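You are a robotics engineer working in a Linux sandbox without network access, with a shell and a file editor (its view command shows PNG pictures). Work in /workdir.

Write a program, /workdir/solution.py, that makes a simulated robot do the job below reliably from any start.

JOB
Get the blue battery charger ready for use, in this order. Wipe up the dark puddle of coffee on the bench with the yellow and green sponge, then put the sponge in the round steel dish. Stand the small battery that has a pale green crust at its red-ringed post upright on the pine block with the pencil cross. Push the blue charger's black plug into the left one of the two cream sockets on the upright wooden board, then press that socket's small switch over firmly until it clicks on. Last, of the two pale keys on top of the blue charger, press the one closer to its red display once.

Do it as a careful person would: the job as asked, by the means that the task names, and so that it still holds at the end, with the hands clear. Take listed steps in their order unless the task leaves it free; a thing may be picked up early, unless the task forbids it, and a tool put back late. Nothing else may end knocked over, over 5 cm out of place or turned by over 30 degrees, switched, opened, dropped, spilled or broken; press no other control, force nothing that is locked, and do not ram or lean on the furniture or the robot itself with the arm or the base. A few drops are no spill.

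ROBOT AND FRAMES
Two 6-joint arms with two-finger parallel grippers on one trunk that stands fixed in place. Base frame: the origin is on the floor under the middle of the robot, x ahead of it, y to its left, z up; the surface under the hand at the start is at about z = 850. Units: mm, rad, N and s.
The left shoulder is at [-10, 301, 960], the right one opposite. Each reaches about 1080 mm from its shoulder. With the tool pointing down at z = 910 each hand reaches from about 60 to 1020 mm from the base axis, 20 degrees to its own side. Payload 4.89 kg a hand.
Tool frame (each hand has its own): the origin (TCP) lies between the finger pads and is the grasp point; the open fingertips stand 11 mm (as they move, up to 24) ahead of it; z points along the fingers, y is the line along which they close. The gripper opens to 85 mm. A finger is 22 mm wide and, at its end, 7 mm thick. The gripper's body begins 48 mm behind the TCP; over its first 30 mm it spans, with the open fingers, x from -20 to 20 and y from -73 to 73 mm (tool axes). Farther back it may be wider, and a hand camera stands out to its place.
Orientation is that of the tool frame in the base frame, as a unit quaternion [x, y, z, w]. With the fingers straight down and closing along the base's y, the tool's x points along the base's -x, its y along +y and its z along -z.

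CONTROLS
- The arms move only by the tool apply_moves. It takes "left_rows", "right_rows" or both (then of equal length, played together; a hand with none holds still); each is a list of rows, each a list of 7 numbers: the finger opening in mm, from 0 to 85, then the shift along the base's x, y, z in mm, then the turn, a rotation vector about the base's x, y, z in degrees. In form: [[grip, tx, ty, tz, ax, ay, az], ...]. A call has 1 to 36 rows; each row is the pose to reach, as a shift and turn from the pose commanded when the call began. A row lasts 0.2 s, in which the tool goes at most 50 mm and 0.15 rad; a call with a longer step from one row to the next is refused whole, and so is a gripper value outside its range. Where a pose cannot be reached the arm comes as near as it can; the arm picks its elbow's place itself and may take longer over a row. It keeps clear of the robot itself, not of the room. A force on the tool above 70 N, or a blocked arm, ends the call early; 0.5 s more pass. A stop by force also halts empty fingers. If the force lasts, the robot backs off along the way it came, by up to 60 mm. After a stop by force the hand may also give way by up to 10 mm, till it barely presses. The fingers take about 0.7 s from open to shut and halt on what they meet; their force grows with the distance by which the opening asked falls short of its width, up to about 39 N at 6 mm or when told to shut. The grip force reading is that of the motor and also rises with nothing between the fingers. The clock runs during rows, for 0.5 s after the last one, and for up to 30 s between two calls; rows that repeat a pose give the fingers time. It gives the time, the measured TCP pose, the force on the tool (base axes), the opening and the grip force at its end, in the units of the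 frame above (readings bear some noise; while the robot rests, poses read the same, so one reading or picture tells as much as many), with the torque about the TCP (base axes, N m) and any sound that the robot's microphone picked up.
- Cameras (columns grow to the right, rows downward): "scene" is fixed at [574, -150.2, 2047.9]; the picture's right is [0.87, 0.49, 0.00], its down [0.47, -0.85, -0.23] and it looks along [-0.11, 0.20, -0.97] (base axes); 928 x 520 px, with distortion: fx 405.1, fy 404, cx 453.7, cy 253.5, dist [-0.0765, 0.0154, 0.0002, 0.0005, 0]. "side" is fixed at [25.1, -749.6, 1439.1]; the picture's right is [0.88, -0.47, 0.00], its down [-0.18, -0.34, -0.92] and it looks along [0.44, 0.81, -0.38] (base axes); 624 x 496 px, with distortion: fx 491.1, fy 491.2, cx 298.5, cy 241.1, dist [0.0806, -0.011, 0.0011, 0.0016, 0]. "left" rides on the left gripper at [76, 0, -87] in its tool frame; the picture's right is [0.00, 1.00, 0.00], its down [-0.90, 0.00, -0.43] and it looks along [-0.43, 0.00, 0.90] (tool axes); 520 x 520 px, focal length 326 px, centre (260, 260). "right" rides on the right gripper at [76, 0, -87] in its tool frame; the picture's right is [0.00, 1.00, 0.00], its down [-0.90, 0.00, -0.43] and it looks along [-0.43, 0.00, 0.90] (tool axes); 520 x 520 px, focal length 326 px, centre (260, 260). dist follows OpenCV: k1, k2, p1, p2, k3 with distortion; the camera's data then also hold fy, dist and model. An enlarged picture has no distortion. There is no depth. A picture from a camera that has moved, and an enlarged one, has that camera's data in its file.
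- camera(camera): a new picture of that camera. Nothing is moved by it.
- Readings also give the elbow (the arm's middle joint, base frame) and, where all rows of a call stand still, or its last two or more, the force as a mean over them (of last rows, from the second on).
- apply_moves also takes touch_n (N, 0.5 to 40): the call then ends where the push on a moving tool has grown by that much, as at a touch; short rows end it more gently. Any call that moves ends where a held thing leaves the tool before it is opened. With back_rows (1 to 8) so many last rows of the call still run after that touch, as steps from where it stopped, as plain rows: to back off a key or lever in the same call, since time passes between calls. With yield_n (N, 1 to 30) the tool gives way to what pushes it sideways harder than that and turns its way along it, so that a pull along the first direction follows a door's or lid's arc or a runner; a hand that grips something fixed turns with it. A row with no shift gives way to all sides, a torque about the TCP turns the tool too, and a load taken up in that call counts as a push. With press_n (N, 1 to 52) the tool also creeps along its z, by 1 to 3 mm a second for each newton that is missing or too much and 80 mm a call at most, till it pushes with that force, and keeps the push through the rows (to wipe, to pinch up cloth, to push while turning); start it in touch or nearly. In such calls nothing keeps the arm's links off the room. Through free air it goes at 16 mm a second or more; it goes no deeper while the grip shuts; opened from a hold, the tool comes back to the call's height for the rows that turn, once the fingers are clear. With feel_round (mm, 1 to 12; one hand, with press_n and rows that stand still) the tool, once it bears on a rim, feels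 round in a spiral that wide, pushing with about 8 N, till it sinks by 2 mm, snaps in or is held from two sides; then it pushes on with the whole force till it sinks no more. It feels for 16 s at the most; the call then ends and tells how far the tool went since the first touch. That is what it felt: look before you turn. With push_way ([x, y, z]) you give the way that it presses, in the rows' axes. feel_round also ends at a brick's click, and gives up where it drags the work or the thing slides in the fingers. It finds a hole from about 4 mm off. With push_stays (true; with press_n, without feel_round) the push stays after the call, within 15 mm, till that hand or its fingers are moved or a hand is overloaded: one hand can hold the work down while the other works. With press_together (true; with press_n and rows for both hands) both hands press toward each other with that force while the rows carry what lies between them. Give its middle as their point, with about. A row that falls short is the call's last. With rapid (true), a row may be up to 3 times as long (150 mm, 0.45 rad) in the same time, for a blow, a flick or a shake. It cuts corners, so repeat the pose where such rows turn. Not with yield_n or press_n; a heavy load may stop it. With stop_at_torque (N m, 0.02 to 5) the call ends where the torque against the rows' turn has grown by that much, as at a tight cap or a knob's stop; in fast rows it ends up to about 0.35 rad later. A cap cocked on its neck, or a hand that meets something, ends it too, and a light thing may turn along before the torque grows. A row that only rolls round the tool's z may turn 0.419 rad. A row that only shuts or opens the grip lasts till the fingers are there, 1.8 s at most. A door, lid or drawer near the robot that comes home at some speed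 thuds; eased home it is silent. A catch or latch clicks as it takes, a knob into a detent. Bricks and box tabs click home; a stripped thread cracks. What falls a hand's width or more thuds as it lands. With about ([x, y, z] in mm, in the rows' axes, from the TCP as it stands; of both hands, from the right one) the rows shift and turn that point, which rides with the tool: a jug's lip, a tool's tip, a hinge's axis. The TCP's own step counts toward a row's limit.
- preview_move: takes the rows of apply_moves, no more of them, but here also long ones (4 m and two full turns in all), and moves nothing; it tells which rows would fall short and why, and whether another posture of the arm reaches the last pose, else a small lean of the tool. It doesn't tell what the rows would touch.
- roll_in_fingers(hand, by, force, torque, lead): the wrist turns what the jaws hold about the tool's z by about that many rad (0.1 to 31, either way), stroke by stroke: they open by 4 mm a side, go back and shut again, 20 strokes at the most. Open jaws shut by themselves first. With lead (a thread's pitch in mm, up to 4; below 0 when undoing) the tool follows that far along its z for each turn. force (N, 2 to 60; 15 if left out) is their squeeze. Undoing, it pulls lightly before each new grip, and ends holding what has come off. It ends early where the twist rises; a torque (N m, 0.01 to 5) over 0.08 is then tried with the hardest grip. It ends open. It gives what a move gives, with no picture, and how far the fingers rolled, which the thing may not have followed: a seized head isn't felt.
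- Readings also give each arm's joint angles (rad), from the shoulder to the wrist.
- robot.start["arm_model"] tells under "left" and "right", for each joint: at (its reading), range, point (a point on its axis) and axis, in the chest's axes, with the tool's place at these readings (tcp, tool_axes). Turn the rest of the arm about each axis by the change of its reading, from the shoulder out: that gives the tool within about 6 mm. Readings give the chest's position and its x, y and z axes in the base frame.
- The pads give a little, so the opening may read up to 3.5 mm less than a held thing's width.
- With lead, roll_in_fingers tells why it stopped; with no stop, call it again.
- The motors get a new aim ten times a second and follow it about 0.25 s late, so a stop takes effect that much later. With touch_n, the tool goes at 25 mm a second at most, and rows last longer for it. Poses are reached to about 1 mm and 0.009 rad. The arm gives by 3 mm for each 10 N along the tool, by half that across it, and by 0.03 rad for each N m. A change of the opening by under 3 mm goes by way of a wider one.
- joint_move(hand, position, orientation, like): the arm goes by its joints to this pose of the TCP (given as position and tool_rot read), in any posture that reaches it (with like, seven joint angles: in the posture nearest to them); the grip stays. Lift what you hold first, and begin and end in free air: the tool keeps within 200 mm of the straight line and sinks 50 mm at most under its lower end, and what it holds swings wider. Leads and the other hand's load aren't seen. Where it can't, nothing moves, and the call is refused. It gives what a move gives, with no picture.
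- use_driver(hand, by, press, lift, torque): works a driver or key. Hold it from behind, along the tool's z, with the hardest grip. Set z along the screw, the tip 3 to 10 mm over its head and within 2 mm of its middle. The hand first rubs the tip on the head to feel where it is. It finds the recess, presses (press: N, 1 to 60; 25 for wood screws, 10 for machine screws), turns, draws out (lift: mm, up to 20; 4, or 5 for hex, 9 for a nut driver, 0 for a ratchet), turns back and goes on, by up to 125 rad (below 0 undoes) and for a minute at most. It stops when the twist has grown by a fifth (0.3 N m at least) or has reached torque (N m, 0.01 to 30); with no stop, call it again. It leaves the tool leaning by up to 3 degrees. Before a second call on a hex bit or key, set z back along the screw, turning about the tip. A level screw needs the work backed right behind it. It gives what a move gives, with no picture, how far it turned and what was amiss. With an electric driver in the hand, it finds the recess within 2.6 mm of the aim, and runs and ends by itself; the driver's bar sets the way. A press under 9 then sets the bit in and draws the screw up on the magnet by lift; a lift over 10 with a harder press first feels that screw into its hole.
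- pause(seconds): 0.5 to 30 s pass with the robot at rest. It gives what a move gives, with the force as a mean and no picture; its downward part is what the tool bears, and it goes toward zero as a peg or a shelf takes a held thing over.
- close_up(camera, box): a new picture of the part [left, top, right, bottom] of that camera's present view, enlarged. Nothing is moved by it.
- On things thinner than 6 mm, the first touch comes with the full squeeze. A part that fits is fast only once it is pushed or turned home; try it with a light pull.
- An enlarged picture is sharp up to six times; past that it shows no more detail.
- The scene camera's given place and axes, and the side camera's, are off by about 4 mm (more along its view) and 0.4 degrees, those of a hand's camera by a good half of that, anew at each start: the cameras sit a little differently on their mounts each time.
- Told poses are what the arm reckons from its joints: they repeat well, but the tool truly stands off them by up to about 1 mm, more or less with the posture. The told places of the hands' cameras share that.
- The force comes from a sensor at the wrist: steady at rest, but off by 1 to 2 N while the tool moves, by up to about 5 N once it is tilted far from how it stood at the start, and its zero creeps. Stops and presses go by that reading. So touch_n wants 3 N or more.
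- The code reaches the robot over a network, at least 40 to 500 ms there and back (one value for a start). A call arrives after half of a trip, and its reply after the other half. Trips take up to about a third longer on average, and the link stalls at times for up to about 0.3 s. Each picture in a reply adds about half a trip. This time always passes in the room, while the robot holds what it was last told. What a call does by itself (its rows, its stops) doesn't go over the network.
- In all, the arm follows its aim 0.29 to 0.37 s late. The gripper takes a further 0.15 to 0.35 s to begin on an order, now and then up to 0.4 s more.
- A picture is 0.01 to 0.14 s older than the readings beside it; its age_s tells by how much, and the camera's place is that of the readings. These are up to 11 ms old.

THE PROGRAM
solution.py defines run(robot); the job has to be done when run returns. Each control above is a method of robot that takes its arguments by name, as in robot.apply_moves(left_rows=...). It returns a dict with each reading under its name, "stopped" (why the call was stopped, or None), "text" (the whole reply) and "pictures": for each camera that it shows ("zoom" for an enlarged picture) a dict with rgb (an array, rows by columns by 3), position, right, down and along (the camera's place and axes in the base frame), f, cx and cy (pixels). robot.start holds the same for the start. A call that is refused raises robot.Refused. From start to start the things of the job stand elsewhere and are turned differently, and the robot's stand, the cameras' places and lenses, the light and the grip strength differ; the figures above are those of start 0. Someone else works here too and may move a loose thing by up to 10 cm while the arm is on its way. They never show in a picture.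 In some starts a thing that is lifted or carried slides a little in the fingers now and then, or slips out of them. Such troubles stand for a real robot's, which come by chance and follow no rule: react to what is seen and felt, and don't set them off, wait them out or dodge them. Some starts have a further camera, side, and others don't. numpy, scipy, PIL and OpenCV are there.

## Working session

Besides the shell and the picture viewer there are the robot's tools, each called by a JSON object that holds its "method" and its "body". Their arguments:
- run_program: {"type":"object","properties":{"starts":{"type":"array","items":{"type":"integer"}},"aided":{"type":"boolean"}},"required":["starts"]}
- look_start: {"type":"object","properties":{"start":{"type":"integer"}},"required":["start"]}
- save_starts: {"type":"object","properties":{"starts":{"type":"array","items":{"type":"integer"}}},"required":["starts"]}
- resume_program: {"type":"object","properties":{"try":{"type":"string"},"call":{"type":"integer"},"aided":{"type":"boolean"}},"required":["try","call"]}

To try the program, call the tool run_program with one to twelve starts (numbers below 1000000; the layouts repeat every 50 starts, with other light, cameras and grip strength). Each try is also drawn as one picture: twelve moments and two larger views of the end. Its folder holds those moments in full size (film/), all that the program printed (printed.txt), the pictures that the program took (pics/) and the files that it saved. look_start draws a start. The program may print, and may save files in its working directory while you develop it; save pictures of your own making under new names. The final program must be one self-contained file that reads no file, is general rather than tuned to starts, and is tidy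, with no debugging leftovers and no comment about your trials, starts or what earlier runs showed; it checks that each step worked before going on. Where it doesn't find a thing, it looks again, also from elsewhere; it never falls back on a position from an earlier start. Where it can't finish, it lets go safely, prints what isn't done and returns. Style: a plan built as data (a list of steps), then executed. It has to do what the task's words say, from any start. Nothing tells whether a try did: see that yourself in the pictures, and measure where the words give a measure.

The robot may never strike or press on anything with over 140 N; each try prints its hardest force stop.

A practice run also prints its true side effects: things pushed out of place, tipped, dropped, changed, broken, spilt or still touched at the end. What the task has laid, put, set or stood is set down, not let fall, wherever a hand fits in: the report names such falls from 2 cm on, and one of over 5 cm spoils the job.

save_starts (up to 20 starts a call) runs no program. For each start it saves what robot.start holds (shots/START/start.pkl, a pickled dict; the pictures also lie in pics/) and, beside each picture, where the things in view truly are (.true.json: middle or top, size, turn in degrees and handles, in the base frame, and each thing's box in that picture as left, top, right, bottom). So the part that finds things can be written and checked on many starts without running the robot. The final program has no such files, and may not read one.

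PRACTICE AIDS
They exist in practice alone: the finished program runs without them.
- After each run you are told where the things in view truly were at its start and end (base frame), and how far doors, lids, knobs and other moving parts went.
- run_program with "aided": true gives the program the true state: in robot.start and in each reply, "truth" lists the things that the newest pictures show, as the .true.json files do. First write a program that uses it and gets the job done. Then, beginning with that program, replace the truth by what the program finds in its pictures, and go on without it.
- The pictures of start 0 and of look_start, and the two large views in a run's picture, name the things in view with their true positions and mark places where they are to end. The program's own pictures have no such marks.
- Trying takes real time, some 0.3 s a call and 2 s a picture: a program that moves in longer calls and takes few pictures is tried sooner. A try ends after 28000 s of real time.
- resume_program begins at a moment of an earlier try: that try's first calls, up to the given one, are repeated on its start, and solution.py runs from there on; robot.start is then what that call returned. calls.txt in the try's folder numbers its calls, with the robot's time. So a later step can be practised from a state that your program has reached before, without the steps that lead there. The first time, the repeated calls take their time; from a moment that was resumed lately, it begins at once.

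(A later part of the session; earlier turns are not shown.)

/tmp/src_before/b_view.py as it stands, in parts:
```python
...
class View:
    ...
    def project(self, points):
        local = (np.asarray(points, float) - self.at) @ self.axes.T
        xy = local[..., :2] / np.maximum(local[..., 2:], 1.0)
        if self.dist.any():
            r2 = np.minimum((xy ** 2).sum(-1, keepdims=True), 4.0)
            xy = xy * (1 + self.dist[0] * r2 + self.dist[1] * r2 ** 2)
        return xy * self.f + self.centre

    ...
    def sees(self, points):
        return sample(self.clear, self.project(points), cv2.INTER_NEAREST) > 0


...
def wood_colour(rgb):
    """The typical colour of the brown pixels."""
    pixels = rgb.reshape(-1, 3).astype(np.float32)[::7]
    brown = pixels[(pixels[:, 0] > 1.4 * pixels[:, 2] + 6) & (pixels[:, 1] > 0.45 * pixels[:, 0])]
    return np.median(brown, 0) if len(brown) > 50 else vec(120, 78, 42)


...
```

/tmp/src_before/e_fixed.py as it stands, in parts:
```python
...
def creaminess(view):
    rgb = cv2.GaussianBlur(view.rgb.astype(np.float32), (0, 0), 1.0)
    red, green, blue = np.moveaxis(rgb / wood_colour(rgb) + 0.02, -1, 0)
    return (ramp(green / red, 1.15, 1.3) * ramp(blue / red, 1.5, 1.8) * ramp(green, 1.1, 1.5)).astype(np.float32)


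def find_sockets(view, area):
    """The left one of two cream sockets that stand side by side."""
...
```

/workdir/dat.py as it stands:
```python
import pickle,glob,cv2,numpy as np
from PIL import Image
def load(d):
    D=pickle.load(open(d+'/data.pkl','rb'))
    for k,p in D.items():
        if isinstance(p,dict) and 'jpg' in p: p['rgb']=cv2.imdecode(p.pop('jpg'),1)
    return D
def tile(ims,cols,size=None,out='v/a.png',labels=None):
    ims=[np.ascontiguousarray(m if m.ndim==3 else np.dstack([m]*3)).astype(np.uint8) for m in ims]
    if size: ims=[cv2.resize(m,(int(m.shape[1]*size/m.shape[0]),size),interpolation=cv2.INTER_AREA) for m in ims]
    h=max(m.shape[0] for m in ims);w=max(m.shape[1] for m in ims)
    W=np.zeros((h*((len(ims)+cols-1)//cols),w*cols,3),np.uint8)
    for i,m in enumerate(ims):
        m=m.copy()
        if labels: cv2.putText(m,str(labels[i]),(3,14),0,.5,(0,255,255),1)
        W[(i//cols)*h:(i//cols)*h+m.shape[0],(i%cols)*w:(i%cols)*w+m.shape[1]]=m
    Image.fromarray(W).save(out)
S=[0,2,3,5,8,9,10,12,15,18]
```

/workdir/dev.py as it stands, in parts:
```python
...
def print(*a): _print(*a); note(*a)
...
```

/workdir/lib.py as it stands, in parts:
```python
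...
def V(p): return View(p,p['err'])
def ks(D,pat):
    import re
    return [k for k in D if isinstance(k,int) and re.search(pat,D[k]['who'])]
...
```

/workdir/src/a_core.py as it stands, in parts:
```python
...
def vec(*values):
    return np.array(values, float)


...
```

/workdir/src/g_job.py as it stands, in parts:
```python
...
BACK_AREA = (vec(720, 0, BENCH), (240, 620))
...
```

```bash
cd /workdir && python3 - <<'EOF'
from lib import *
D=load('runs/016_start69'); ims=[]
for x in (4,101,102):
    v=V(D[x]); c=v.project(vec(630,-300,1000)).astype(int); 
    def crop(im): 
        im=np.pad(im,((70,70),(70,70))+((0,0),)*(im.ndim-2)); return im[c[1]:c[1]+140,c[0]:c[0]+140]
    ims+=[crop(v.rgb),crop(creaminess(v)*255*np.where(v.clear,1,0.4))]; print(wood_colour(v.rgb), v.sees(np.array([[630,-250,985.],[630,-350,985]])))
tile(ims,6,230)
# how often do hand views find it
for d in sorted(glob.glob('runs/01[456]_*')):
    D=load(d); J=None; out=[]
    tr=[t for k in D if isinstance(k,int) for t in D[k]['truth'] or [] if t['name']=='inner bench outlet'][0]['centre']
    for x in ks(D,'search < look_round'):
        f=find_sockets(V(D[x]),BACK_AREA); out.append(f"{D[x]['cam'][0]}:"+('-' if f is None else f"{f[0]:.2f}({f[1].p[0]-tr[0]+18:.0f},{f[1].p[1]-tr[1]:.0f})"))
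    print(d[5:],' '.join(out))
EOF
```

```text
[117.  74.  41.] [ True False]
[109.  69.  38.] [ True False]
[94. 64. 37.] [ True  True]
014_start11 l:- r:0.67(20,15)
014_start13 l:- r:- s:1.01(0,0)
014_start14 l:- r:- s:1.13(-5,5)
014_start16 l:- r:1.20(2,0)
014_start17 l:- r:- s:1.03(5,8)
014_start19 l:- r:- s:1.20(10,-12)
014_start3 l:- r:1.20(8,-2)
014_start51 l:- r:- s:0.82(39,-4)
014_start6 l:- r:- s:1.18(10,2)
014_start62 l:- r:- s:0.99(25,0)
014_start7 l:- r:1.20(6,-2)
014_start8 l:- r:1.20(5,-1)
015_start11 l:- r:0.67(20,15)
015_start19 l:- r:- s:1.20(10,-12)
015_start52 l:- r:- s:1.09(5,-2)
015_start53 l:- r:1.20(4,-3)
015_start55 l:- r:1.20(6,-2)
015_start59 l:- r:- s:1.20(5,0)
015_start6 l:- r:- s:1.18(10,2)
015_start60 l:- r:- s:0.99(18,2)
015_start62 l:- r:- s:0.99(25,0)
015_start63 l:- r:- s:1.11(0,8)
015_start65 l:- r:1.20(8,-2)
015_start68 l:- r:1.20(8,-2)
016_start11 l:- r:0.67(20,15)
016_start13 l:- r:- s:1.01(0,0)
016_start50 l:- r:- s:1.17(-5,8)
016_start54 l:- r:- s:0.98(10,-8)
016_start56 l:- r:- s:1.16(0,0)
016_start57 l:- r:1.20(5,-2)
016_start58 l:- r:1.20(10,-2)
016_start61 l:- r:- s:1.03(15,-2)
016_start64 l:- r:- s:1.16(10,18)
016_start66 l:- r:1.20(2,-2)
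016_start67 l:- r:- s:0.94(0,0)
016_start69 l:- r:- s:0.99(34,8)
```

View /workdir/v/a.png

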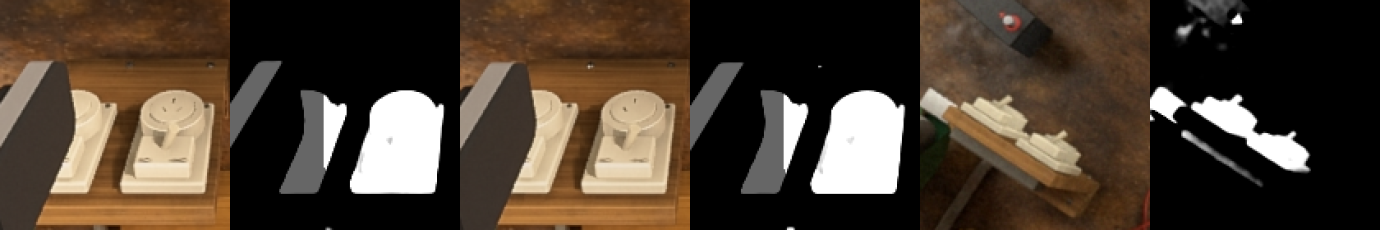

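```bash
cd /workdir && wc -l src/* && cat build.sh && cat src/a_core.py src/b_view.py
```

```text
   246 src/a_core.py
   220 src/b_view.py
   239 src/c_find.py
   170 src/d_plug.py
   115 src/e_fixed.py
   166 src/f_room.py
   261 src/g_job.py
   241 src/h_steps.py
   436 src/i_power.py
    37 src/z_run.py
  2131 total
#!/bin/bash
# usage: build.sh [extra dev files]
cd /workdir; cat src/[a-z]_*.py "$@" > solution.py; python3 -m py_compile solution.py && wc -l solution.py
import math

import cv2
import numpy as np
from scipy import ndimage
from scipy.spatial.transform import Rotation

HANDS = ("left", "right")
OTHER = {"left": "right", "right": "left"}
UP = np.array([0.0, 0.0, 1.0])
DOWN = np.diag([-1.0, 1.0, -1.0])            # tool with its fingers straight down
CAMERA_AT = np.array([76.0, 0.0, -87.0])     # hand camera, tool frame
CAMERA_AXES = np.array([[0.0, 1.0, 0.0], [-0.9027, 0.0, -0.4302], [-0.4302, 0.0, 0.9027]])
CAMERA_F, CAMERA_PX = 325.8, 520
OPEN = 85.0


class Trouble(Exception):
    """A step did not work out and should be tried afresh."""


# ---------------------------------------------------------------- geometry

def vec(*values):
    return np.array(values, float)


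def unit(v):
    return v / max(np.linalg.norm(v), 1e-9)


def turn(axis, degrees):
    """Rotation matrix about "x", "y" or "z"."""
    c, s = math.cos(math.radians(degrees)), math.sin(math.radians(degrees))
    return np.array({"x": [[1, 0, 0], [0, c, -s], [0, s, c]],
                     "y": [[c, 0, s], [0, 1, 0], [-s, 0, c]],
                     "z": [[c, -s, 0], [s, c, 0], [0, 0, 1]]}[axis], float)


def wrap(degrees, period=360.0):
    return (degrees + period / 2) % period - period / 2


def heading(v):
    return math.degrees(math.atan2(v[1], v[0]))


def angle_between(a, b):
    return math.degrees(math.acos(np.clip(unit(a) @ unit(b), -1, 1)))


def ring(radius, count=48):
    angles = np.arange(count) * 2 * np.pi / count
    return radius * np.stack([np.cos(angles), np.sin(angles)], 1)


def corners(low, high):
    return np.array([[x, y, z] for x in (low[0], high[0]) for y in (low[1], high[1]) for z in (low[2], high[2])], float)


class Pose:
    """A frame: origin p (mm) and axes R."""

    def __init__(self, p=(0, 0, 0), R=None):
        self.p = np.array(p, float)
        self.R = np.eye(3) if R is None else np.array(R, float)

    def __matmul__(self, other):
        return Pose(self.p + self.R @ other.p, self.R @ other.R)

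    def __call__(self, points):
        return np.asarray(points, float) @ self.R.T + self.p

    def inv(self):
        return Pose(-self.R.T @ self.p, self.R.T)

    def shifted(self, by):
        return Pose(self.p + by, self.R)

    def backed(self, mm):
        """The pose drawn back along its own z."""
        return self.shifted(-mm * self.R[:, 2])

    def nudged(self, delta):
        """The pose shifted (mm) and turned (rad) about its origin, in outer axes."""
        return Pose(self.p + delta[:3], Rotation.from_rotvec(delta[3:6]).as_matrix() @ self.R)

    def angle_to(self, other):
        return math.degrees(math.acos(np.clip((np.trace(self.R.T @ other.R) - 1) / 2, -1, 1)))


def tip_reach(opening):
    """How far the fingertips stand ahead of the TCP at an opening."""
    return float(np.interp(opening, [0, 20, 40, 60, 75, 85], [24.0, 23.8, 22.2, 18.8, 14.7, 11.0]))


# ---------------------------------------------------------------- the arms

class Arm:
    """Closed-form kinematics of one arm in its elbow-up posture."""

    def __init__(self, start, hand):
        model = start["arm_model"][hand]
        point = np.array(model["point"]) + start["chest position"]
        tcp = np.array(model["tcp"]) + start["chest position"]
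        across = np.array(model["axis"][1])
        self.side = 1.0 if hand == "right" else -1.0
        self.base = point[0]
        self.limits = np.degrees(np.delete(model["range"], 2, axis=0))
        self.upper = np.linalg.norm(np.cross(point[3] - point[1], across))
        self.fore = np.linalg.norm(np.cross(point[4] - point[3], across))
        self.offset = (point[5] - point[0]) @ across
        self.wrist = (tcp - point[5]) @ (-self.side * np.array(model["axis"][5]))
        self.hand = (tcp - point[5]) @ np.array(model["tool_axes"])[2]

    def solve(self, pose):
        """Joint angles (degrees) and joint places for a tool pose; None if out of reach."""
        hub = pose.p - self.hand * pose.R[:, 2]
        radial = np.hypot(*(hub - self.base)[:2])
        if radial < abs(self.offset) + 20:
            return None
        swing = heading(hub - self.base) - math.degrees(math.asin(self.offset / radial))
        plane = turn("z", swing)
        m = plane.T @ pose.R @ DOWN
        pitch = math.degrees(math.atan2(m[0, 2], m[2, 2]))
        roll = -math.degrees(math.asin(np.clip(m[1, 2], -1, 1)))
        twist = math.degrees(math.atan2(m[1, 0], m[1, 1]))
        bend = hub - self.wrist * (plane @ turn("y", pitch))[:, 0]
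        ahead, _, above = plane.T @ (bend - self.base)
        span = math.hypot(ahead, above)
        cosine = (span ** 2 - self.upper ** 2 - self.fore ** 2) / (2 * self.upper * self.fore)
        if abs(cosine) > 1:
            return None
        elbow = math.acos(cosine)
        lift = math.atan2(ahead, above) - math.atan2(self.fore * math.sin(elbow), self.upper + self.fore * cosine)
        joints = vec(self.side * swing, math.degrees(lift), math.degrees(elbow), math.degrees(lift + elbow) - pitch,
                     90 - self.side * roll, -self.side * twist)
        knee = self.base + plane @ vec(self.upper * math.sin(lift), 0, self.upper * math.cos(lift))
        return {"joints": joints, "yaw": swing + twist, "elbow": knee, "hub": hub, "bend": bend,
                "forearm_end": bend - self.offset * plane[:, 1], "inward": self.side * plane[:, 1]}

    def reaches(self, pose, margin=4.0):
        """The solution if the pose is comfortably within the joints' ranges."""
        s = self.solve(pose)
        if s is None or abs(s["joints"][4] - 90) > 68 or s["joints"][2] < 15:
            return None
        inside = (s["joints"] > self.limits[:, 0] + margin) & (s["joints"] < self.limits[:, 1] - margin)
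        return s if inside.all() else None

    def between(self, a, b):
        """Function from 0..1 to the poses of a straight move that turns the way the wrist allows."""
        parts = []
        for pose in (a, b):
            m = pose.R @ DOWN
            yaw = math.degrees(math.atan2(m[1, 0] - m[0, 1], m[0, 0] + m[1, 1]))
            s = self.solve(pose)
            if s is not None:
                yaw = s["yaw"] + wrap(yaw - s["yaw"])
            parts.append(np.r_[pose.p, yaw, Rotation.from_matrix(m @ turn("z", -yaw)).as_rotvec()])
        if a.angle_to(b) < 8:
            parts[1][3] = parts[0][3] + wrap(parts[1][3] - parts[0][3])

        def at(t):
            x = parts[0] + t * (parts[1] - parts[0])
            return Pose(x[:3], Rotation.from_rotvec(x[4:]).as_matrix() @ turn("z", x[3]) @ DOWN)
        return at


class Rig:
    """The robot's controls, with the latest readings."""

    def __init__(self, robot):
        self.robot = robot
        self.now = robot.start
        self.arms = {hand: Arm(robot.start, hand) for hand in HANDS}
        self.grip = {hand: OPEN for hand in HANDS}
        self.camera_error = {hand: np.zeros(3) for hand in HANDS}
        self.sounds = ""

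    def call(self, name, **arguments):
        reply = getattr(self.robot, name)(**arguments)
        if "left_position" in reply:
            self.now = reply
            self.sounds += str(reply.get("heard") or "")
        return reply

    def pose(self, hand):
        return Pose(self.now[hand + "_position"], Rotation.from_quat(self.now[hand + "_tool_rot"]).as_matrix())

    def opening(self, hand):
        return self.now[hand + "_opening"]

    def wrench(self, hand):
        """Force (N) and torque (N mm) on the tool."""
        return np.r_[self.now[hand + "_contact_force"], 1000 * np.array(self.now[hand + "_wrist_torque"])]

    def listen(self):
        self.sounds = ""

    def heard(self, sound):
        """Whether that sound has come since the robot began to listen."""
        return sound in self.sounds

    def rows(self, hand, poses):
        here = self.pose(hand)
        return [[float(self.grip[hand]), *map(float, pose.p - here.p),
                 *map(float, Rotation.from_matrix(pose.R @ here.R.T).as_rotvec(degrees=True))] for pose in poses]

    def steps(self, hand, targets, mm, degrees):
        """Poses, one for each row, along straight moves through the targets."""
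        poses, here = [], self.pose(hand)
        for target in targets:
            at = self.arms[hand].between(here, target)
            swept = sum(at(t / 8).angle_to(at((t + 1) / 8)) for t in range(8))
            count = max(1, math.ceil(np.linalg.norm(target.p - here.p) / mm), math.ceil(swept / degrees))
            marks = np.arange(1, count + 1) / count
            if count > 2:
                marks = np.r_[0.4 / count, marks[:-1], 1 - 0.3 / count, 1]
            poses += [at(t) for t in marks]
            here = target
        return poses

    def play(self, hand, poses, **options):
        """Plays the poses as rows; returns why that was stopped, or None."""
        for first in range(0, len(poses), 36):
            stopped = self.call("apply_moves", **{hand + "_rows": self.rows(hand, poses[first:first + 36])}, **options)["stopped"]
            if stopped:
                return stopped
        return None

    def move(self, hand, *targets, mm=40.0, degrees=7.0):
        """A move through free air."""
        stopped = self.play(hand, self.steps(hand, targets, mm, degrees) + [targets[-1]])
        if stopped:
            raise Trouble(f"the {hand} hand was stopped on its way: {stopped}")
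        if np.linalg.norm(self.pose(hand).p - targets[-1].p) > 12 or self.pose(hand).angle_to(targets[-1]) > 4:
            raise Trouble(f"the {hand} hand fell short of its aim")

    def feel(self, hand, target, newtons, mm=4.0):
        """A slow move that ends at a touch; tells whether there was one."""
        return self.play(hand, self.steps(hand, [target], mm, 2.0), touch_n=newtons) is not None

    def set_grip(self, hand, opening):
        self.grip[hand] = float(np.clip(opening, 0, OPEN))
        self.play(hand, [self.pose(hand)] * 3)
        return self.opening(hand)


# ---------------------------------------------------------------- pictures

PAD_RIM, PAD_TIP, PAD_HEEL = (1.3, 6.6), 7.5, -29.8


class View:
    """A picture together with its camera."""

    FINGERS = np.array([[0, 400], [25, 380], [48, 335], [76, 296], [158, 296], [160, 400], [132, 456],
                        [388, 456], [360, 400], [362, 296], [444, 296], [472, 335], [495, 380], [520, 400],
                        [520, 520], [0, 520]], float)

    def __init__(self, picture, mount_error=None):
        self.rgb = picture["rgb"]
        self.at = np.array(picture["position"], float)
        self.axes = np.array([picture["right"], picture["down"], picture["along"]], float)
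        self.f = vec(picture["f"], picture.get("fy") or picture["f"])
        self.centre = vec(picture["cx"], picture["cy"]) - 0.5
        self.dist = np.array(picture["dist"] if picture.get("dist") is not None else [0.0] * 5, float)
        self.clear = np.ones(self.rgb.shape[:2], np.uint8)
        if mount_error is not None:
            self.at += (CAMERA_AXES @ mount_error) @ self.axes
            outline = (self.FINGERS - CAMERA_PX / 2) / CAMERA_F * self.f + self.centre
            cv2.fillPoly(self.clear, [np.round(outline).astype(np.int32)], 0)

    def project(self, points):
        local = (np.asarray(points, float) - self.at) @ self.axes.T
        xy = local[..., :2] / np.maximum(local[..., 2:], 1.0)
        if self.dist.any():
            r2 = np.minimum((xy ** 2).sum(-1, keepdims=True), 4.0)
            xy = xy * (1 + self.dist[0] * r2 + self.dist[1] * r2 ** 2)
        return xy * self.f + self.centre

    def rays(self, pixels):
        xy = seen = (np.asarray(pixels, float) - self.centre) / self.f
        for _ in range(8 if self.dist.any() else 0):
            r2 = (xy ** 2).sum(-1, keepdims=True)
            xy = seen / (1 + self.dist[0] * r2 + self.dist[1] * r2 ** 2)
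        rays = xy @ self.axes[:2] + self.axes[2]
        return rays / np.linalg.norm(rays, axis=-1, keepdims=True)

    def on_plane(self, pixels, point, normal=UP):
        rays = self.rays(pixels)
        return self.at + rays * (((point - self.at) @ normal) / (rays @ normal))[..., None]

    def scale(self, point):
        """Pixels per mm at a point."""
        return self.f[0] / max((point - self.at) @ self.axes[2], 1.0)

    def hide(self, solid):
        """Marks what a convex solid covers as not seen."""
        cv2.fillConvexPoly(self.clear, cv2.convexHull(np.clip(self.project(solid), -1e4, 1e4).astype(np.int32)), 0)

    def hide_balls(self, balls):
        for ball in balls[(balls[:, :3] - self.at) @ self.axes[2] > balls[:, 3]]:
            column, row = np.clip(self.project(ball[:3]), -1e4, 1e4).astype(int).tolist()
            cv2.circle(self.clear, (column, row), int(ball[3] * self.scale(ball[:3])), 0, -1)

    def sees(self, points):
        return sample(self.clear, self.project(points), cv2.INTER_NEAREST) > 0


def sample(image, pixels, method=cv2.INTER_LINEAR):
    """The image's values at an array of (column, row) places; zero outside."""
    flat = np.asarray(pixels, np.float32).reshape(-1, 2)
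    width = 1024
    padded = np.zeros((-(-len(flat) // width) * width, 2), np.float32)
    padded[:len(flat)] = np.clip(flat, -1e4, 1e4)
    values = cv2.remap(image, padded.reshape(-1, width, 2), None, method)
    return values.reshape((-1,) + image.shape[2:])[:len(flat)].reshape(np.shape(pixels)[:-1] + image.shape[2:])


class Chart:
    """What a view shows on a plane, to scale: rows run along the frame's x, columns along its y."""

    def __init__(self, view, frame, half, mm):
        self.frame, self.mm = frame, mm
        self.half = np.broadcast_to(np.array(half, float), 2)
        shape = (2 * self.half / mm).astype(int) + 1
        self.points = self.place(np.stack(np.meshgrid(np.arange(shape[1]), np.arange(shape[0])), -1))
        pixels = view.project(self.points)
        blur = 0.4 * mm * view.scale(frame.p)
        source = cv2.GaussianBlur(view.rgb, (0, 0), blur) if blur > 0.5 else view.rgb
        self.rgb = sample(source, pixels).astype(np.float32)
        self.seen = ndimage.binary_erosion(sample(view.clear, pixels, cv2.INTER_NEAREST) > 0, border_value=1)
        self.wood = wood_colour(self.rgb)
        self.tint = self.rgb / self.wood

    def place(self, pixels):
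        xy = np.asarray(pixels, float)[..., ::-1] * self.mm - self.half
        return self.frame(np.concatenate([xy, np.zeros_like(xy[..., :1])], -1))

    def pixel(self, points):
        return ((self.frame.inv()(points)[..., :2] + self.half) / self.mm)[..., ::-1]


def camera_pose(target, azimuth, slant, distance):
    """Tool pose whose camera looks at the target, heading along azimuth, slant degrees off straight down."""
    R = turn("z", azimuth) @ turn("y", 25.5 - slant) @ DOWN
    return Pose(target - R @ (CAMERA_AT + distance * CAMERA_AXES[2]), R)


def picture(rig, camera):
    return View(rig.call("camera", camera=camera)["pictures"][camera], rig.camera_error.get(camera))


def close_picture(rig, hand, point, radius):
    """An enlarged picture of what lies within a radius of a point."""
    local = CAMERA_AXES @ (rig.pose(hand).inv()(point) - CAMERA_AT)
    side = int(np.clip(2 * CAMERA_F * radius / max(local[2], 1.0), 86, CAMERA_PX))
    corner = np.clip(CAMERA_PX / 2 + CAMERA_F * local[:2] / max(local[2], 1.0) - side / 2, 0, CAMERA_PX - side)
    left, top = int(corner[0]), int(corner[1])
    reply = rig.call("close_up", camera=hand, box=[left, top, left + side, top + side])
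    return View(reply["pictures"]["zoom"], rig.camera_error[hand])


def edge_offsets(tones, pixels, normals, reach, signs):
    """For each point, how far along its normal (pixels) the clearest edge lies, and how clear it is.

    A sign of 1 asks for an edge that is brighter outside, -1 for one that is darker, 0 for either."""
    steps = np.arange(-reach - 1, reach + 1.01, 0.5)
    sideways = normals[:, ::-1] * [1, -1]
    line = pixels[:, None] + steps[None, :, None] * normals[:, None]
    profile = sum(sample(tones, line + s * sideways[:, None], cv2.INTER_LINEAR) for s in (-1.5, 0, 1.5)) / 3
    slope = (profile[:, 4:] - profile[:, :-4]).reshape(len(pixels), len(steps) - 4, -1)
    steps = steps[2:-2]
    size = np.linalg.norm(slope, axis=2) / math.sqrt(slope.shape[2])
    size = np.where(signs[:, None] * slope[..., :2].sum(2) < 0, 0, size)
    best = np.clip((np.sqrt(size) * np.exp(-0.5 * (steps / (0.9 * reach)) ** 2)).argmax(1), 1, len(steps) - 2)
    before, peak, after = (size[np.arange(len(pixels)), best + d] for d in (-1, 0, 1))
    refine = np.clip(0.5 * (before - after) / np.minimum(before - 2 * peak + after, -1e-6), -1, 1)
    return steps[best] + 0.5 * refine, peak


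def log_tones(view, blur=1.0):
    return cv2.GaussianBlur(np.log(view.rgb.astype(np.float32) + 25), (0, 0), blur)


def disc(radius):
    size = 2 * max(int(round(radius)), 1) + 1
    return cv2.getStructuringElement(cv2.MORPH_ELLIPSE, (size, size))


def fill_glints(mask, largest):
    holes, count = ndimage.label(~mask)
    return mask | (np.bincount(holes.ravel(), minlength=count + 1) < largest)[holes]


def wood_colour(rgb):
    """The typical colour of the brown pixels."""
    pixels = rgb.reshape(-1, 3).astype(np.float32)[::7]
    brown = pixels[(pixels[:, 0] > 1.4 * pixels[:, 2] + 6) & (pixels[:, 1] > 0.45 * pixels[:, 0])]
    return np.median(brown, 0) if len(brown) > 50 else vec(120, 78, 42)


def blackness(rgb, wood):
    """Where a picture shows something black or dark grey rather than the wood, whose colour is given."""
    red, blue = rgb[..., 0] / wood[0], rgb[..., 2] / wood[2]
    return (red < 0.25 + 0.38 * blue) & (red < 0.95) & (blue < 2.2 * red + 1.0)


def snap(view, outline, values, reaches, spread, tolerance=1.2):
    """Adjusts values till the outline lies on the picture's edges; also gives the share of it that does.

    outline(values) gives points, outward directions and edge signs; spread is how far each value may stray."""
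    tones, first, spread = log_tones(view, 0.8), np.array(values, float), np.array(spread, float)
    values, share = first, 0.0
    for reach in reaches:
        points, outward, signs = outline(values)
        pixels, seen = view.project(points), view.sees(points)
        if seen.sum() < 8:
            return values, 0.0
        along = view.project(points + 0.1 * outward[1]) - pixels
        normals = along[:, ::-1] * [1, -1] / np.linalg.norm(along, axis=1, keepdims=True)
        normals *= np.sign(((view.project(points + 0.1 * outward[0]) - pixels) * normals).sum(1, keepdims=True))
        rows = np.stack([((view.project(outline(values + 0.01 * d)[0]) - pixels) * normals).sum(1) / 0.01
                         for d in np.eye(len(values))], 1)
        gaps, clarity = edge_offsets(tones, pixels, normals, reach, signs)
        weights, noise, step = seen * np.clip(clarity / 0.1, 0, 1), max(0.2 * reach, 0.5), np.zeros(len(values))
        for width in (3.0, 1.5, 1.0, 1.0):
            w = weights / (1 + ((gaps - rows @ step) / (width * noise)) ** 2) / noise ** 2
            step = np.linalg.solve((rows.T * w) @ rows + np.diag(spread ** -2.0),
                                   (rows.T * w) @ gaps + (first - values) / spread ** 2)
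        values = values + step
        share = float((weights * (np.abs(gaps - rows @ step) < tolerance)).sum() / seen.sum())
    return values, share


def edge_points(segments, spacing):
    """Points, (outward, along) directions and signs for segments given as (start, end, outward, sign)."""
    points, outward, along, signs = [], [], [], []
    for start, end, out, sign in segments:
        start, end = np.array(start, float), np.array(end, float)
        for t in np.linspace(0, 1, max(2, int(np.linalg.norm(end - start) / spacing) + 1)):
            points.append(start + t * (end - start)), outward.append(out), along.append(unit(end - start))
            signs.append(sign)
    return np.array(points), np.array([outward, along], float), np.array(signs, float)


def mount_error(picture_data, opening):
    """How far a hand camera sits from its told place (tool axes), judged by the pale rims of the open pads."""
    view = View({**picture_data, "position": CAMERA_AT, "right": CAMERA_AXES[0], "down": CAMERA_AXES[1],
                 "along": CAMERA_AXES[2]})
    segments = []
    for side in (-1, 1):
        inner, outer = side * (opening / 2 + PAD_RIM[0]), side * (opening / 2 + PAD_RIM[1])
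        segments += [((11, inner, 4), (11, inner, -24), (0, -side, 0), -1),
                     ((11, outer, -6), (11, outer, -22), (0, side, 0), -1),
                     ((11, inner + side, PAD_TIP), (11, outer - side, PAD_TIP), (0, 0, 1), 0),
                     ((11, inner - side, PAD_HEEL), (11, outer - 3.5 * side, PAD_HEEL), (0, 0, -1), -1)]
    points, ways, signs = edge_points(segments, 0.7)
    span = np.arange(-9, 9.1, 0.6)
    errors = np.stack(np.meshgrid(span, span, span), -1).reshape(-1, 1, 3)
    tones = log_tones(view, 1.2).mean(2)
    pale, dark = (sample(tones, view.project((points + d * ways[0])[::3] - errors)) for d in (-1.2, 1.2))
    contrast = np.where(signs[::3] == 0, np.abs(pale - dark), pale - dark)
    rough = errors[np.clip(contrast, -0.3, 0.4).sum(1).argmax(), 0]
    return snap(view, lambda error: (points - error, ways, signs), rough, (3, 2, 2), [5, 5, 5])
```

```bash
cd /workdir && cat src/e_fixed.py src/f_room.py
```

```text
# ---------------------------------------------------------------- the sockets and the charger
# Socket frame: the frame of a plug that sits fully home in it.

FACING = np.array([[0.0, 0.0, 1.0], [0.0, 1.0, 0.0], [-1.0, 0.0, 0.0]])
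SOCKET_HEIGHT, SOCKET_PITCH = BENCH + 135.5, 100.0
LEVER_PIVOT, LEVER_LENGTH = vec(-47.5, 0, 6), 24.0
KEY_HEIGHT = BENCH + 92
MARK_MM = 0.4


def creaminess(view):
    rgb = cv2.GaussianBlur(view.rgb.astype(np.float32), (0, 0), 1.0)
    red, green, blue = np.moveaxis(rgb / wood_colour(rgb) + 0.02, -1, 0)
    return (ramp(green / red, 1.15, 1.3) * ramp(blue / red, 1.5, 1.8) * ramp(green, 1.1, 1.5)).astype(np.float32)


def find_sockets(view, area):
    """The left one of two cream sockets that stand side by side."""
    middle, half = area[0], np.broadcast_to(area[1], 2)
    x, y = np.meshgrid(*(middle[k] + np.arange(-half[k], half[k], 5.0) for k in (0, 1)))
    places = np.stack([x.ravel(), y.ravel(), np.full(x.size, SOCKET_HEIGHT)], 1)
    places = places[view.sees(places) & view.sees(places - [0, SOCKET_PITCH, 0])]
    if len(places) == 0:
        return None
    on = np.r_[np.c_[ring(22, 8), np.zeros(8)], [(-56, -18, 8), (-56, 18, 8), (-68, -29, 26), (-68, 29, 26)]]
    off = np.array([(down, across, 36) for down in (-60, -30, 0, 30) for across in (-50, 50)]
                   + [(down, across, 36) for down in (-86, 100) for across in (-20, 0, 20)], float)
    cream, scores = creaminess(view), []
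    for shift in (0, -SOCKET_PITCH):
        inside, outside = (sample(cream, view.project(places[:, None] + (points + [0, shift, 0]) @ FACING.T)).mean(1)
                           for points in (on, off))
        scores.append(inside - outside)
    score = np.minimum(*scores) + 0.2 * np.maximum(*scores)
    if score.max() < 0.65:
        return None
    return float(score.max()), Pose(places[score > score.max() - 0.03].mean(0), FACING)


def find_slots(view, socket):
    """Where the middle of a socket's three slots shows, on the plane of its supposed face; or None."""
    chart = Chart(view, socket, 44, 0.25)
    tone = np.log(chart.rgb.mean(2) + 25)
    dark = np.minimum(cv2.morphologyEx(tone, cv2.MORPH_BLACKHAT, disc(2.2 / chart.mm)), 0.45)
    pale = cv2.blur(((chart.tint[..., 2] > 1.5 * chart.tint[..., 0]) & chart.seen).astype(np.float32), (101, 101)) > 0.8
    x, y = kernel_grid(chart, 16)
    marks = []
    for px, py, angle in PINS:
        c, s = turn("z", angle)[:2, 0]
        along, across = np.abs(c * (x - px) + s * (y - py)), np.abs(c * (y - py) - s * (x - px))
        slot = ramp(along, 3.7, 3.1) * ramp(across, 1.3, 0.6)
        halo = ramp(along, 6.0, 5.5) * ramp(across, 3.5, 3.0) * np.maximum(along > 4.2, across > 1.8)
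        marks.append(cv2.filter2D(dark, -1, (slot / slot.sum() - halo / halo.sum()).astype(np.float32)))
    scores = (np.min(marks, 0) + np.mean(marks, 0)) * pale
    if scores.max() < 0.08:
        return None
    peak = np.array(np.unravel_index(scores.argmax(), scores.shape))
    top = np.argwhere(scores > 0.9 * scores.max())
    return chart.place(top[np.abs(top - peak).max(1) < 8].mean(0)[::-1])


def crossing(views, points):
    """The point nearest to the lines from each camera through its point, and the largest miss."""
    across = [np.eye(3) - np.outer(ray, ray) for ray in (unit(point - view.at) for view, point in zip(views, points))]
    where = np.linalg.solve(sum(across), sum(a @ view.at for a, view in zip(across, views)))
    return where, max(np.linalg.norm(a @ (where - view.at)) for a, view in zip(across, views))


def find_charger(view, area):
    """The red display beside the blue half of the charger's top; x of the pose points away from the blue."""
    chart = chart_at(view, KEY_HEIGHT, area)
    red, green, blue = np.moveaxis(chart.rgb + 4, -1, 0)
    bluish = (blue > 1.3 * red) & (blue > 1.2 * green) & (blue > 45) & chart.seen
    best = None
    for blob in blobs(chart, fill_glints((red > 2.3 * green) & (red > 2.2 * blue) & (red > 70), 500 / chart.mm ** 2), 13, (350, 1500)):
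        middle = chart.points[blob].mean(0)
        near = bluish & (np.linalg.norm(chart.points - middle, axis=-1) < 130)
        score = min(1.0, near.sum() * chart.mm ** 2 / 4000)
        if score > 0.3 and (best is None or score > best[0]):
            best = (score, flat_pose(middle, heading(middle - chart.points[near].mean(0))))
    return best


def find_keys(view, display):
    """The middles of the two pale keys, the one nearer to the display first; or None."""
    chart = Chart(view, Pose([*display[:2], KEY_HEIGHT]), 125, 0.6)
    tone = cv2.morphologyEx(chart.rgb[..., 1], cv2.MORPH_OPEN, disc(3.5 / chart.mm))
    panel = np.median(tone[np.linalg.norm(chart.points - display, axis=-1) < 45])
    keys = []
    for blob in blobs(chart, (tone > 2.4 * panel) & (chart.tint[..., 1] > 1.1 * chart.tint[..., 0]), 5.5, (70, 330)):
        away = ndimage.distance_transform_edt(~blob) * chart.mm
        if (tone[(away > 2.5) & (away < 7)] < 0.6 * np.median(tone[blob])).mean() > 0.85:
            keys.append(chart.points[blob].mean(0))
    pairs = [(a, b) for a in keys for b in keys if 20 < np.linalg.norm(a - b) < 34
             and 35 < np.linalg.norm(a - display) < np.linalg.norm(b - display) - 12]
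    return pairs[0] if len(pairs) == 1 else None


def display_marks(view, display):
    """The pale marks on the red display as a mask round its middle, empty while it is dark; None if it is not seen."""
    chart = Chart(view, Pose([*display[:2], KEY_HEIGHT]), 50, MARK_MM)
    red, green, _ = np.moveaxis(chart.rgb + 4, -1, 0)
    glowing = cv2.morphologyEx((red > 2.3 * green).astype(np.uint8), cv2.MORPH_CLOSE, disc(5 / MARK_MM))
    panels = blobs(chart, glowing > 0, 13, (500, 1500))
    if len(panels) != 1:
        return None
    marks = ndimage.binary_erosion(panels[0], iterations=3) & (green > 0.55 * red)
    return ndimage.shift(marks, np.array(marks.shape) / 2 - np.argwhere(panels[0]).mean(0), order=0)


def marks_differ(a, b):
    """Whether either mask has a stroke that the other lacks."""
    return max((one & (ndimage.distance_transform_edt(~other) * MARK_MM > 1.1)).sum()
               for one, other in ((a, b), (b, a))) * MARK_MM ** 2 > 3


# ---------------------------------------------------------------- keeping clear

REST = {"left": Pose([360, 440, 1260], DOWN), "right": Pose([340, -420, 1260], DOWN)}
CLUTTER = 40.0          # height kept free above the bench for all but the fingers
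HAND_BALLS = np.array([(0, y, -64, 21) for y in (-52, -26, 0, 26, 52)] + [(0, y, -88, 36) for y in (-10, 10)]
                      + [(0, 0, z, 40) for z in (-120, -150, -180, -210)] + [(0, 0, -242, 50), (0, 0, -275, 48)]
                      + [(-40, 0, -103, 26), (55, 0, -108, 16), (83, 0, -100, 23)], float)


def finger_balls(opening):
    """The fingers as balls (x, y, z, radius) in the tool frame."""
    tip, half = tip_reach(opening), opening / 2
    return np.array([ball for side in (-1, 1) for ball in
                     [(x, side * (half + 4 + lean), tip - back, 5 + lean) for x in (-6, 6)
                      for back, lean in ((5, 0), (15, 1), (26, 2), (37, 3))]
                     + [(0, side * (0.7 * half + 26), tip - 55, 15)]], float)


def placed(pose, balls):
    return np.c_[pose(balls[:, :3]), balls[:, 3]]


def box_balls(frame, size, radius):
    """Balls that fill a box hanging below its top face."""
    spans = [np.linspace(radius, extent - radius, max(1, math.ceil(extent / radius / 1.5))) for extent in size]
    points = np.stack(np.meshgrid(*spans), -1).reshape(-1, 3) - size * [0.5, 0.5, 1]
    return np.c_[frame(points), np.full(len(points), radius)]


def link_balls(solution):
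    chain = [solution[name] for name in ("hub", "bend", "forearm_end", "elbow")]
    return np.array([(*(a + t * (b - a)), 50) for a, b, count in zip(chain, chain[1:], (2, 2, 7))
                     for t in np.arange(1, count + 1) / count])


def ball_gap(a, b):
    return float((np.linalg.norm(a[:, None, :3] - b[None, :, :3], axis=2) - a[:, None, 3] - b[None, :, 3]).min())


def box_gaps(balls, frame, low, high):
    local = frame.inv()(balls[:, :3])
    outside = np.maximum(np.array(low) - local, local - np.array(high))
    return np.linalg.norm(np.maximum(outside, 0), axis=1) + np.minimum(outside.max(1), 0) - balls[:, 3]


def top_box(size):
    return -size * [0.5, 0.5, 1], size * [0.5, 0.5, 0]


# Boxes (low corner, high corner) that each thing fills, in its own frame.
SOLIDS = {
    "sponge": [top_box(SPONGE_SIZE)],
    "block": [top_box(BLOCK_SIZE)],
    "battery": [top_box(BATTERY_SIZE), ((-70, -16, 0), (70, 16, 17))],
    "dish": [((-a, -b, -DISH_HEIGHT), (a, b, 0)) for a, b in ((74, 30), (57, 57), (30, 74))],
    "plug": [((-20, -20, -27), (33, 20, 17))],
    "charger": [((-125, -125, -92), (95, 125, -2))],
    "sockets": [((-92, -170, 34), (140, 70, 70)),           # the board
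                ((-30, -130, 0), (30, 30, 36)),             # the round bosses
                ((-76, -138, 6), (-28, 38, 36)),            # the switch boxes
                ((-52, -112, -18), (-43, 14, 6)),           # the levers
                ((20, -340, -180), (140, -150, 60)),        # what stands to the right of them
                ((35, 70, 20), (140, 400, 300)),            # the leads to the left of them
                ((-600, -900, 300), (140, 1400, 600))],     # the back wall
}


class Room:
    """What is known of the things on the bench, and ways past them."""

    def __init__(self, rig):
        self.rig = rig
        self.known, self.stand = {}, {}
        self.load = {hand: None for hand in HANDS}       # (name, balls in the tool frame)

    def body(self, hand, pose, opening=None):
        """The fingers, and the rest of hand and arm, as balls; None where the arm cannot take the pose."""
        solution = self.rig.arms[hand].reaches(pose)
        if solution is None:
            return None
        fingers = placed(pose, finger_balls(self.rig.opening(hand) if opening is None else opening))
        return fingers, np.vstack([placed(pose, HAND_BALLS), link_balls(solution)])

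    def arm_balls(self, hand):
        """The whole arm as it stands."""
        if self.stand.get(hand, (None,))[0] is not self.rig.now:
            pose = self.rig.pose(hand)
            solution = self.rig.arms[hand].solve(pose)
            parts = [placed(pose, finger_balls(self.rig.opening(hand))), placed(pose, HAND_BALLS)]
            self.stand[hand] = (self.rig.now, np.vstack(parts + ([link_balls(solution)] if solution else [])))
        return self.stand[hand][1]

    def things_gap(self, balls, ignore=()):
        held = [load[0] for load in self.load.values() if load]
        return min([999.0] + [box_gaps(balls, self.known[name], *box).min() for name in self.known
                              if name not in ignore and name not in held for box in SOLIDS.get(name, ())])

    def gap(self, hand, pose, ignore=(), opening=None):
        """How far (mm) the arm in that pose stays from everything; very negative if it cannot get there."""
        body = self.body(hand, pose, opening)
        if body is None:
            return -999.0
        fingers, rest = body
        balls = np.vstack([fingers, rest] + ([placed(pose, self.load[hand][1])] if self.load[hand] else []))
        gaps = [self.things_gap(balls, ignore), (balls[:, 2] - balls[:, 3]).min() - BENCH + 6,
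                (rest[:, 2] - rest[:, 3]).min() - BENCH - CLUTTER + 10]
        if "arm" not in ignore:
            gaps.append(ball_gap(np.vstack([fingers, rest]), self.arm_balls(OTHER[hand])) - 5)
        return float(min(gaps))

    def way_gap(self, hand, poses, ignore=(), opening=None):
        """The least gap along straight moves through the poses."""
        least, arm = 999.0, self.rig.arms[hand]
        for a, b in zip(poses, poses[1:]):
            at = arm.between(a, b)
            swept = sum(at(t / 4).angle_to(at((t + 1) / 4)) for t in range(4))
            count, before = 2 + int(np.linalg.norm(b.p - a.p) / 20 + swept / 7), None
            for t in np.linspace(0, 1, count):
                solution = arm.solve(at(t))
                if solution is None or (before is not None and np.abs(solution["joints"] - before).max() > 45):
                    return -999.0
                before, least = solution["joints"], min(least, self.gap(hand, at(t), ignore, opening))
        return least

    def way(self, hand, here, target, ignore=(), margin=14.0):
        """Poses through which the hand gets from here to the target untouched, or None."""
        ends = min(self.gap(hand, here, ignore), self.gap(hand, target, ignore))
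        if self.gap(hand, target, ignore) < -3:
            return None
        need, top = min(margin, ends - 1.5), max(here.p[2], target.p[2])
        ways = [[]]
        for height in (top, top + 50, top + 120, top + 200):
            a, b = (Pose([*pose.p[:2], height], pose.R) for pose in (here, target))
            ways += [[a, b], [a, Pose(a.p, b.R), b], [a, Pose(b.p, a.R), b]]
        for home in (REST[hand], Pose([400, REST[hand].p[1] / 2, 1180], DOWN)):
            ways += [[home], [here.shifted(80 * UP), home, target.shifted(80 * UP)],
                     [here.backed(80), home, target.backed(80)]]
        for via in ways:
            if self.way_gap(hand, [here, *via, target], ignore) >= need:
                poses = [here, *via, target]
                return [b for a, b in zip(poses, poses[1:])
                        if b is target or np.linalg.norm(b.p - a.p) > 1 or a.angle_to(b) > 1]
        return None

    def travel(self, hand, target, ignore=(), margin=14.0, **pace):
        way = self.way(hand, self.rig.pose(hand), target, ignore, margin)
        if way is None:
            raise Trouble(f"the {hand} hand has no clear way")
        self.rig.move(hand, *way, **pace)

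    def travel_to_any(self, hand, targets, least=12.0, margin=14.0, **pace):
        """Goes to the first of the poses that is free and can be got to; returns it."""
        for target in targets:
            if self.gap(hand, target) >= least:
                way = self.way(hand, self.rig.pose(hand), target, margin=margin)
                if way is not None:
                    self.rig.move(hand, *way, **pace)
                    return target
        raise Trouble(f"the {hand} hand has no room")

    def in_sight(self, pose, point, ignore=()):
        """Whether a hand in that pose has a free line from its camera to the point."""
        line = point + np.linspace(0.08, 1, 24)[:, None] * (pose(CAMERA_AT) - point)
        return self.things_gap(np.c_[line, np.full(24, 22.0)], ignore) > 0
```

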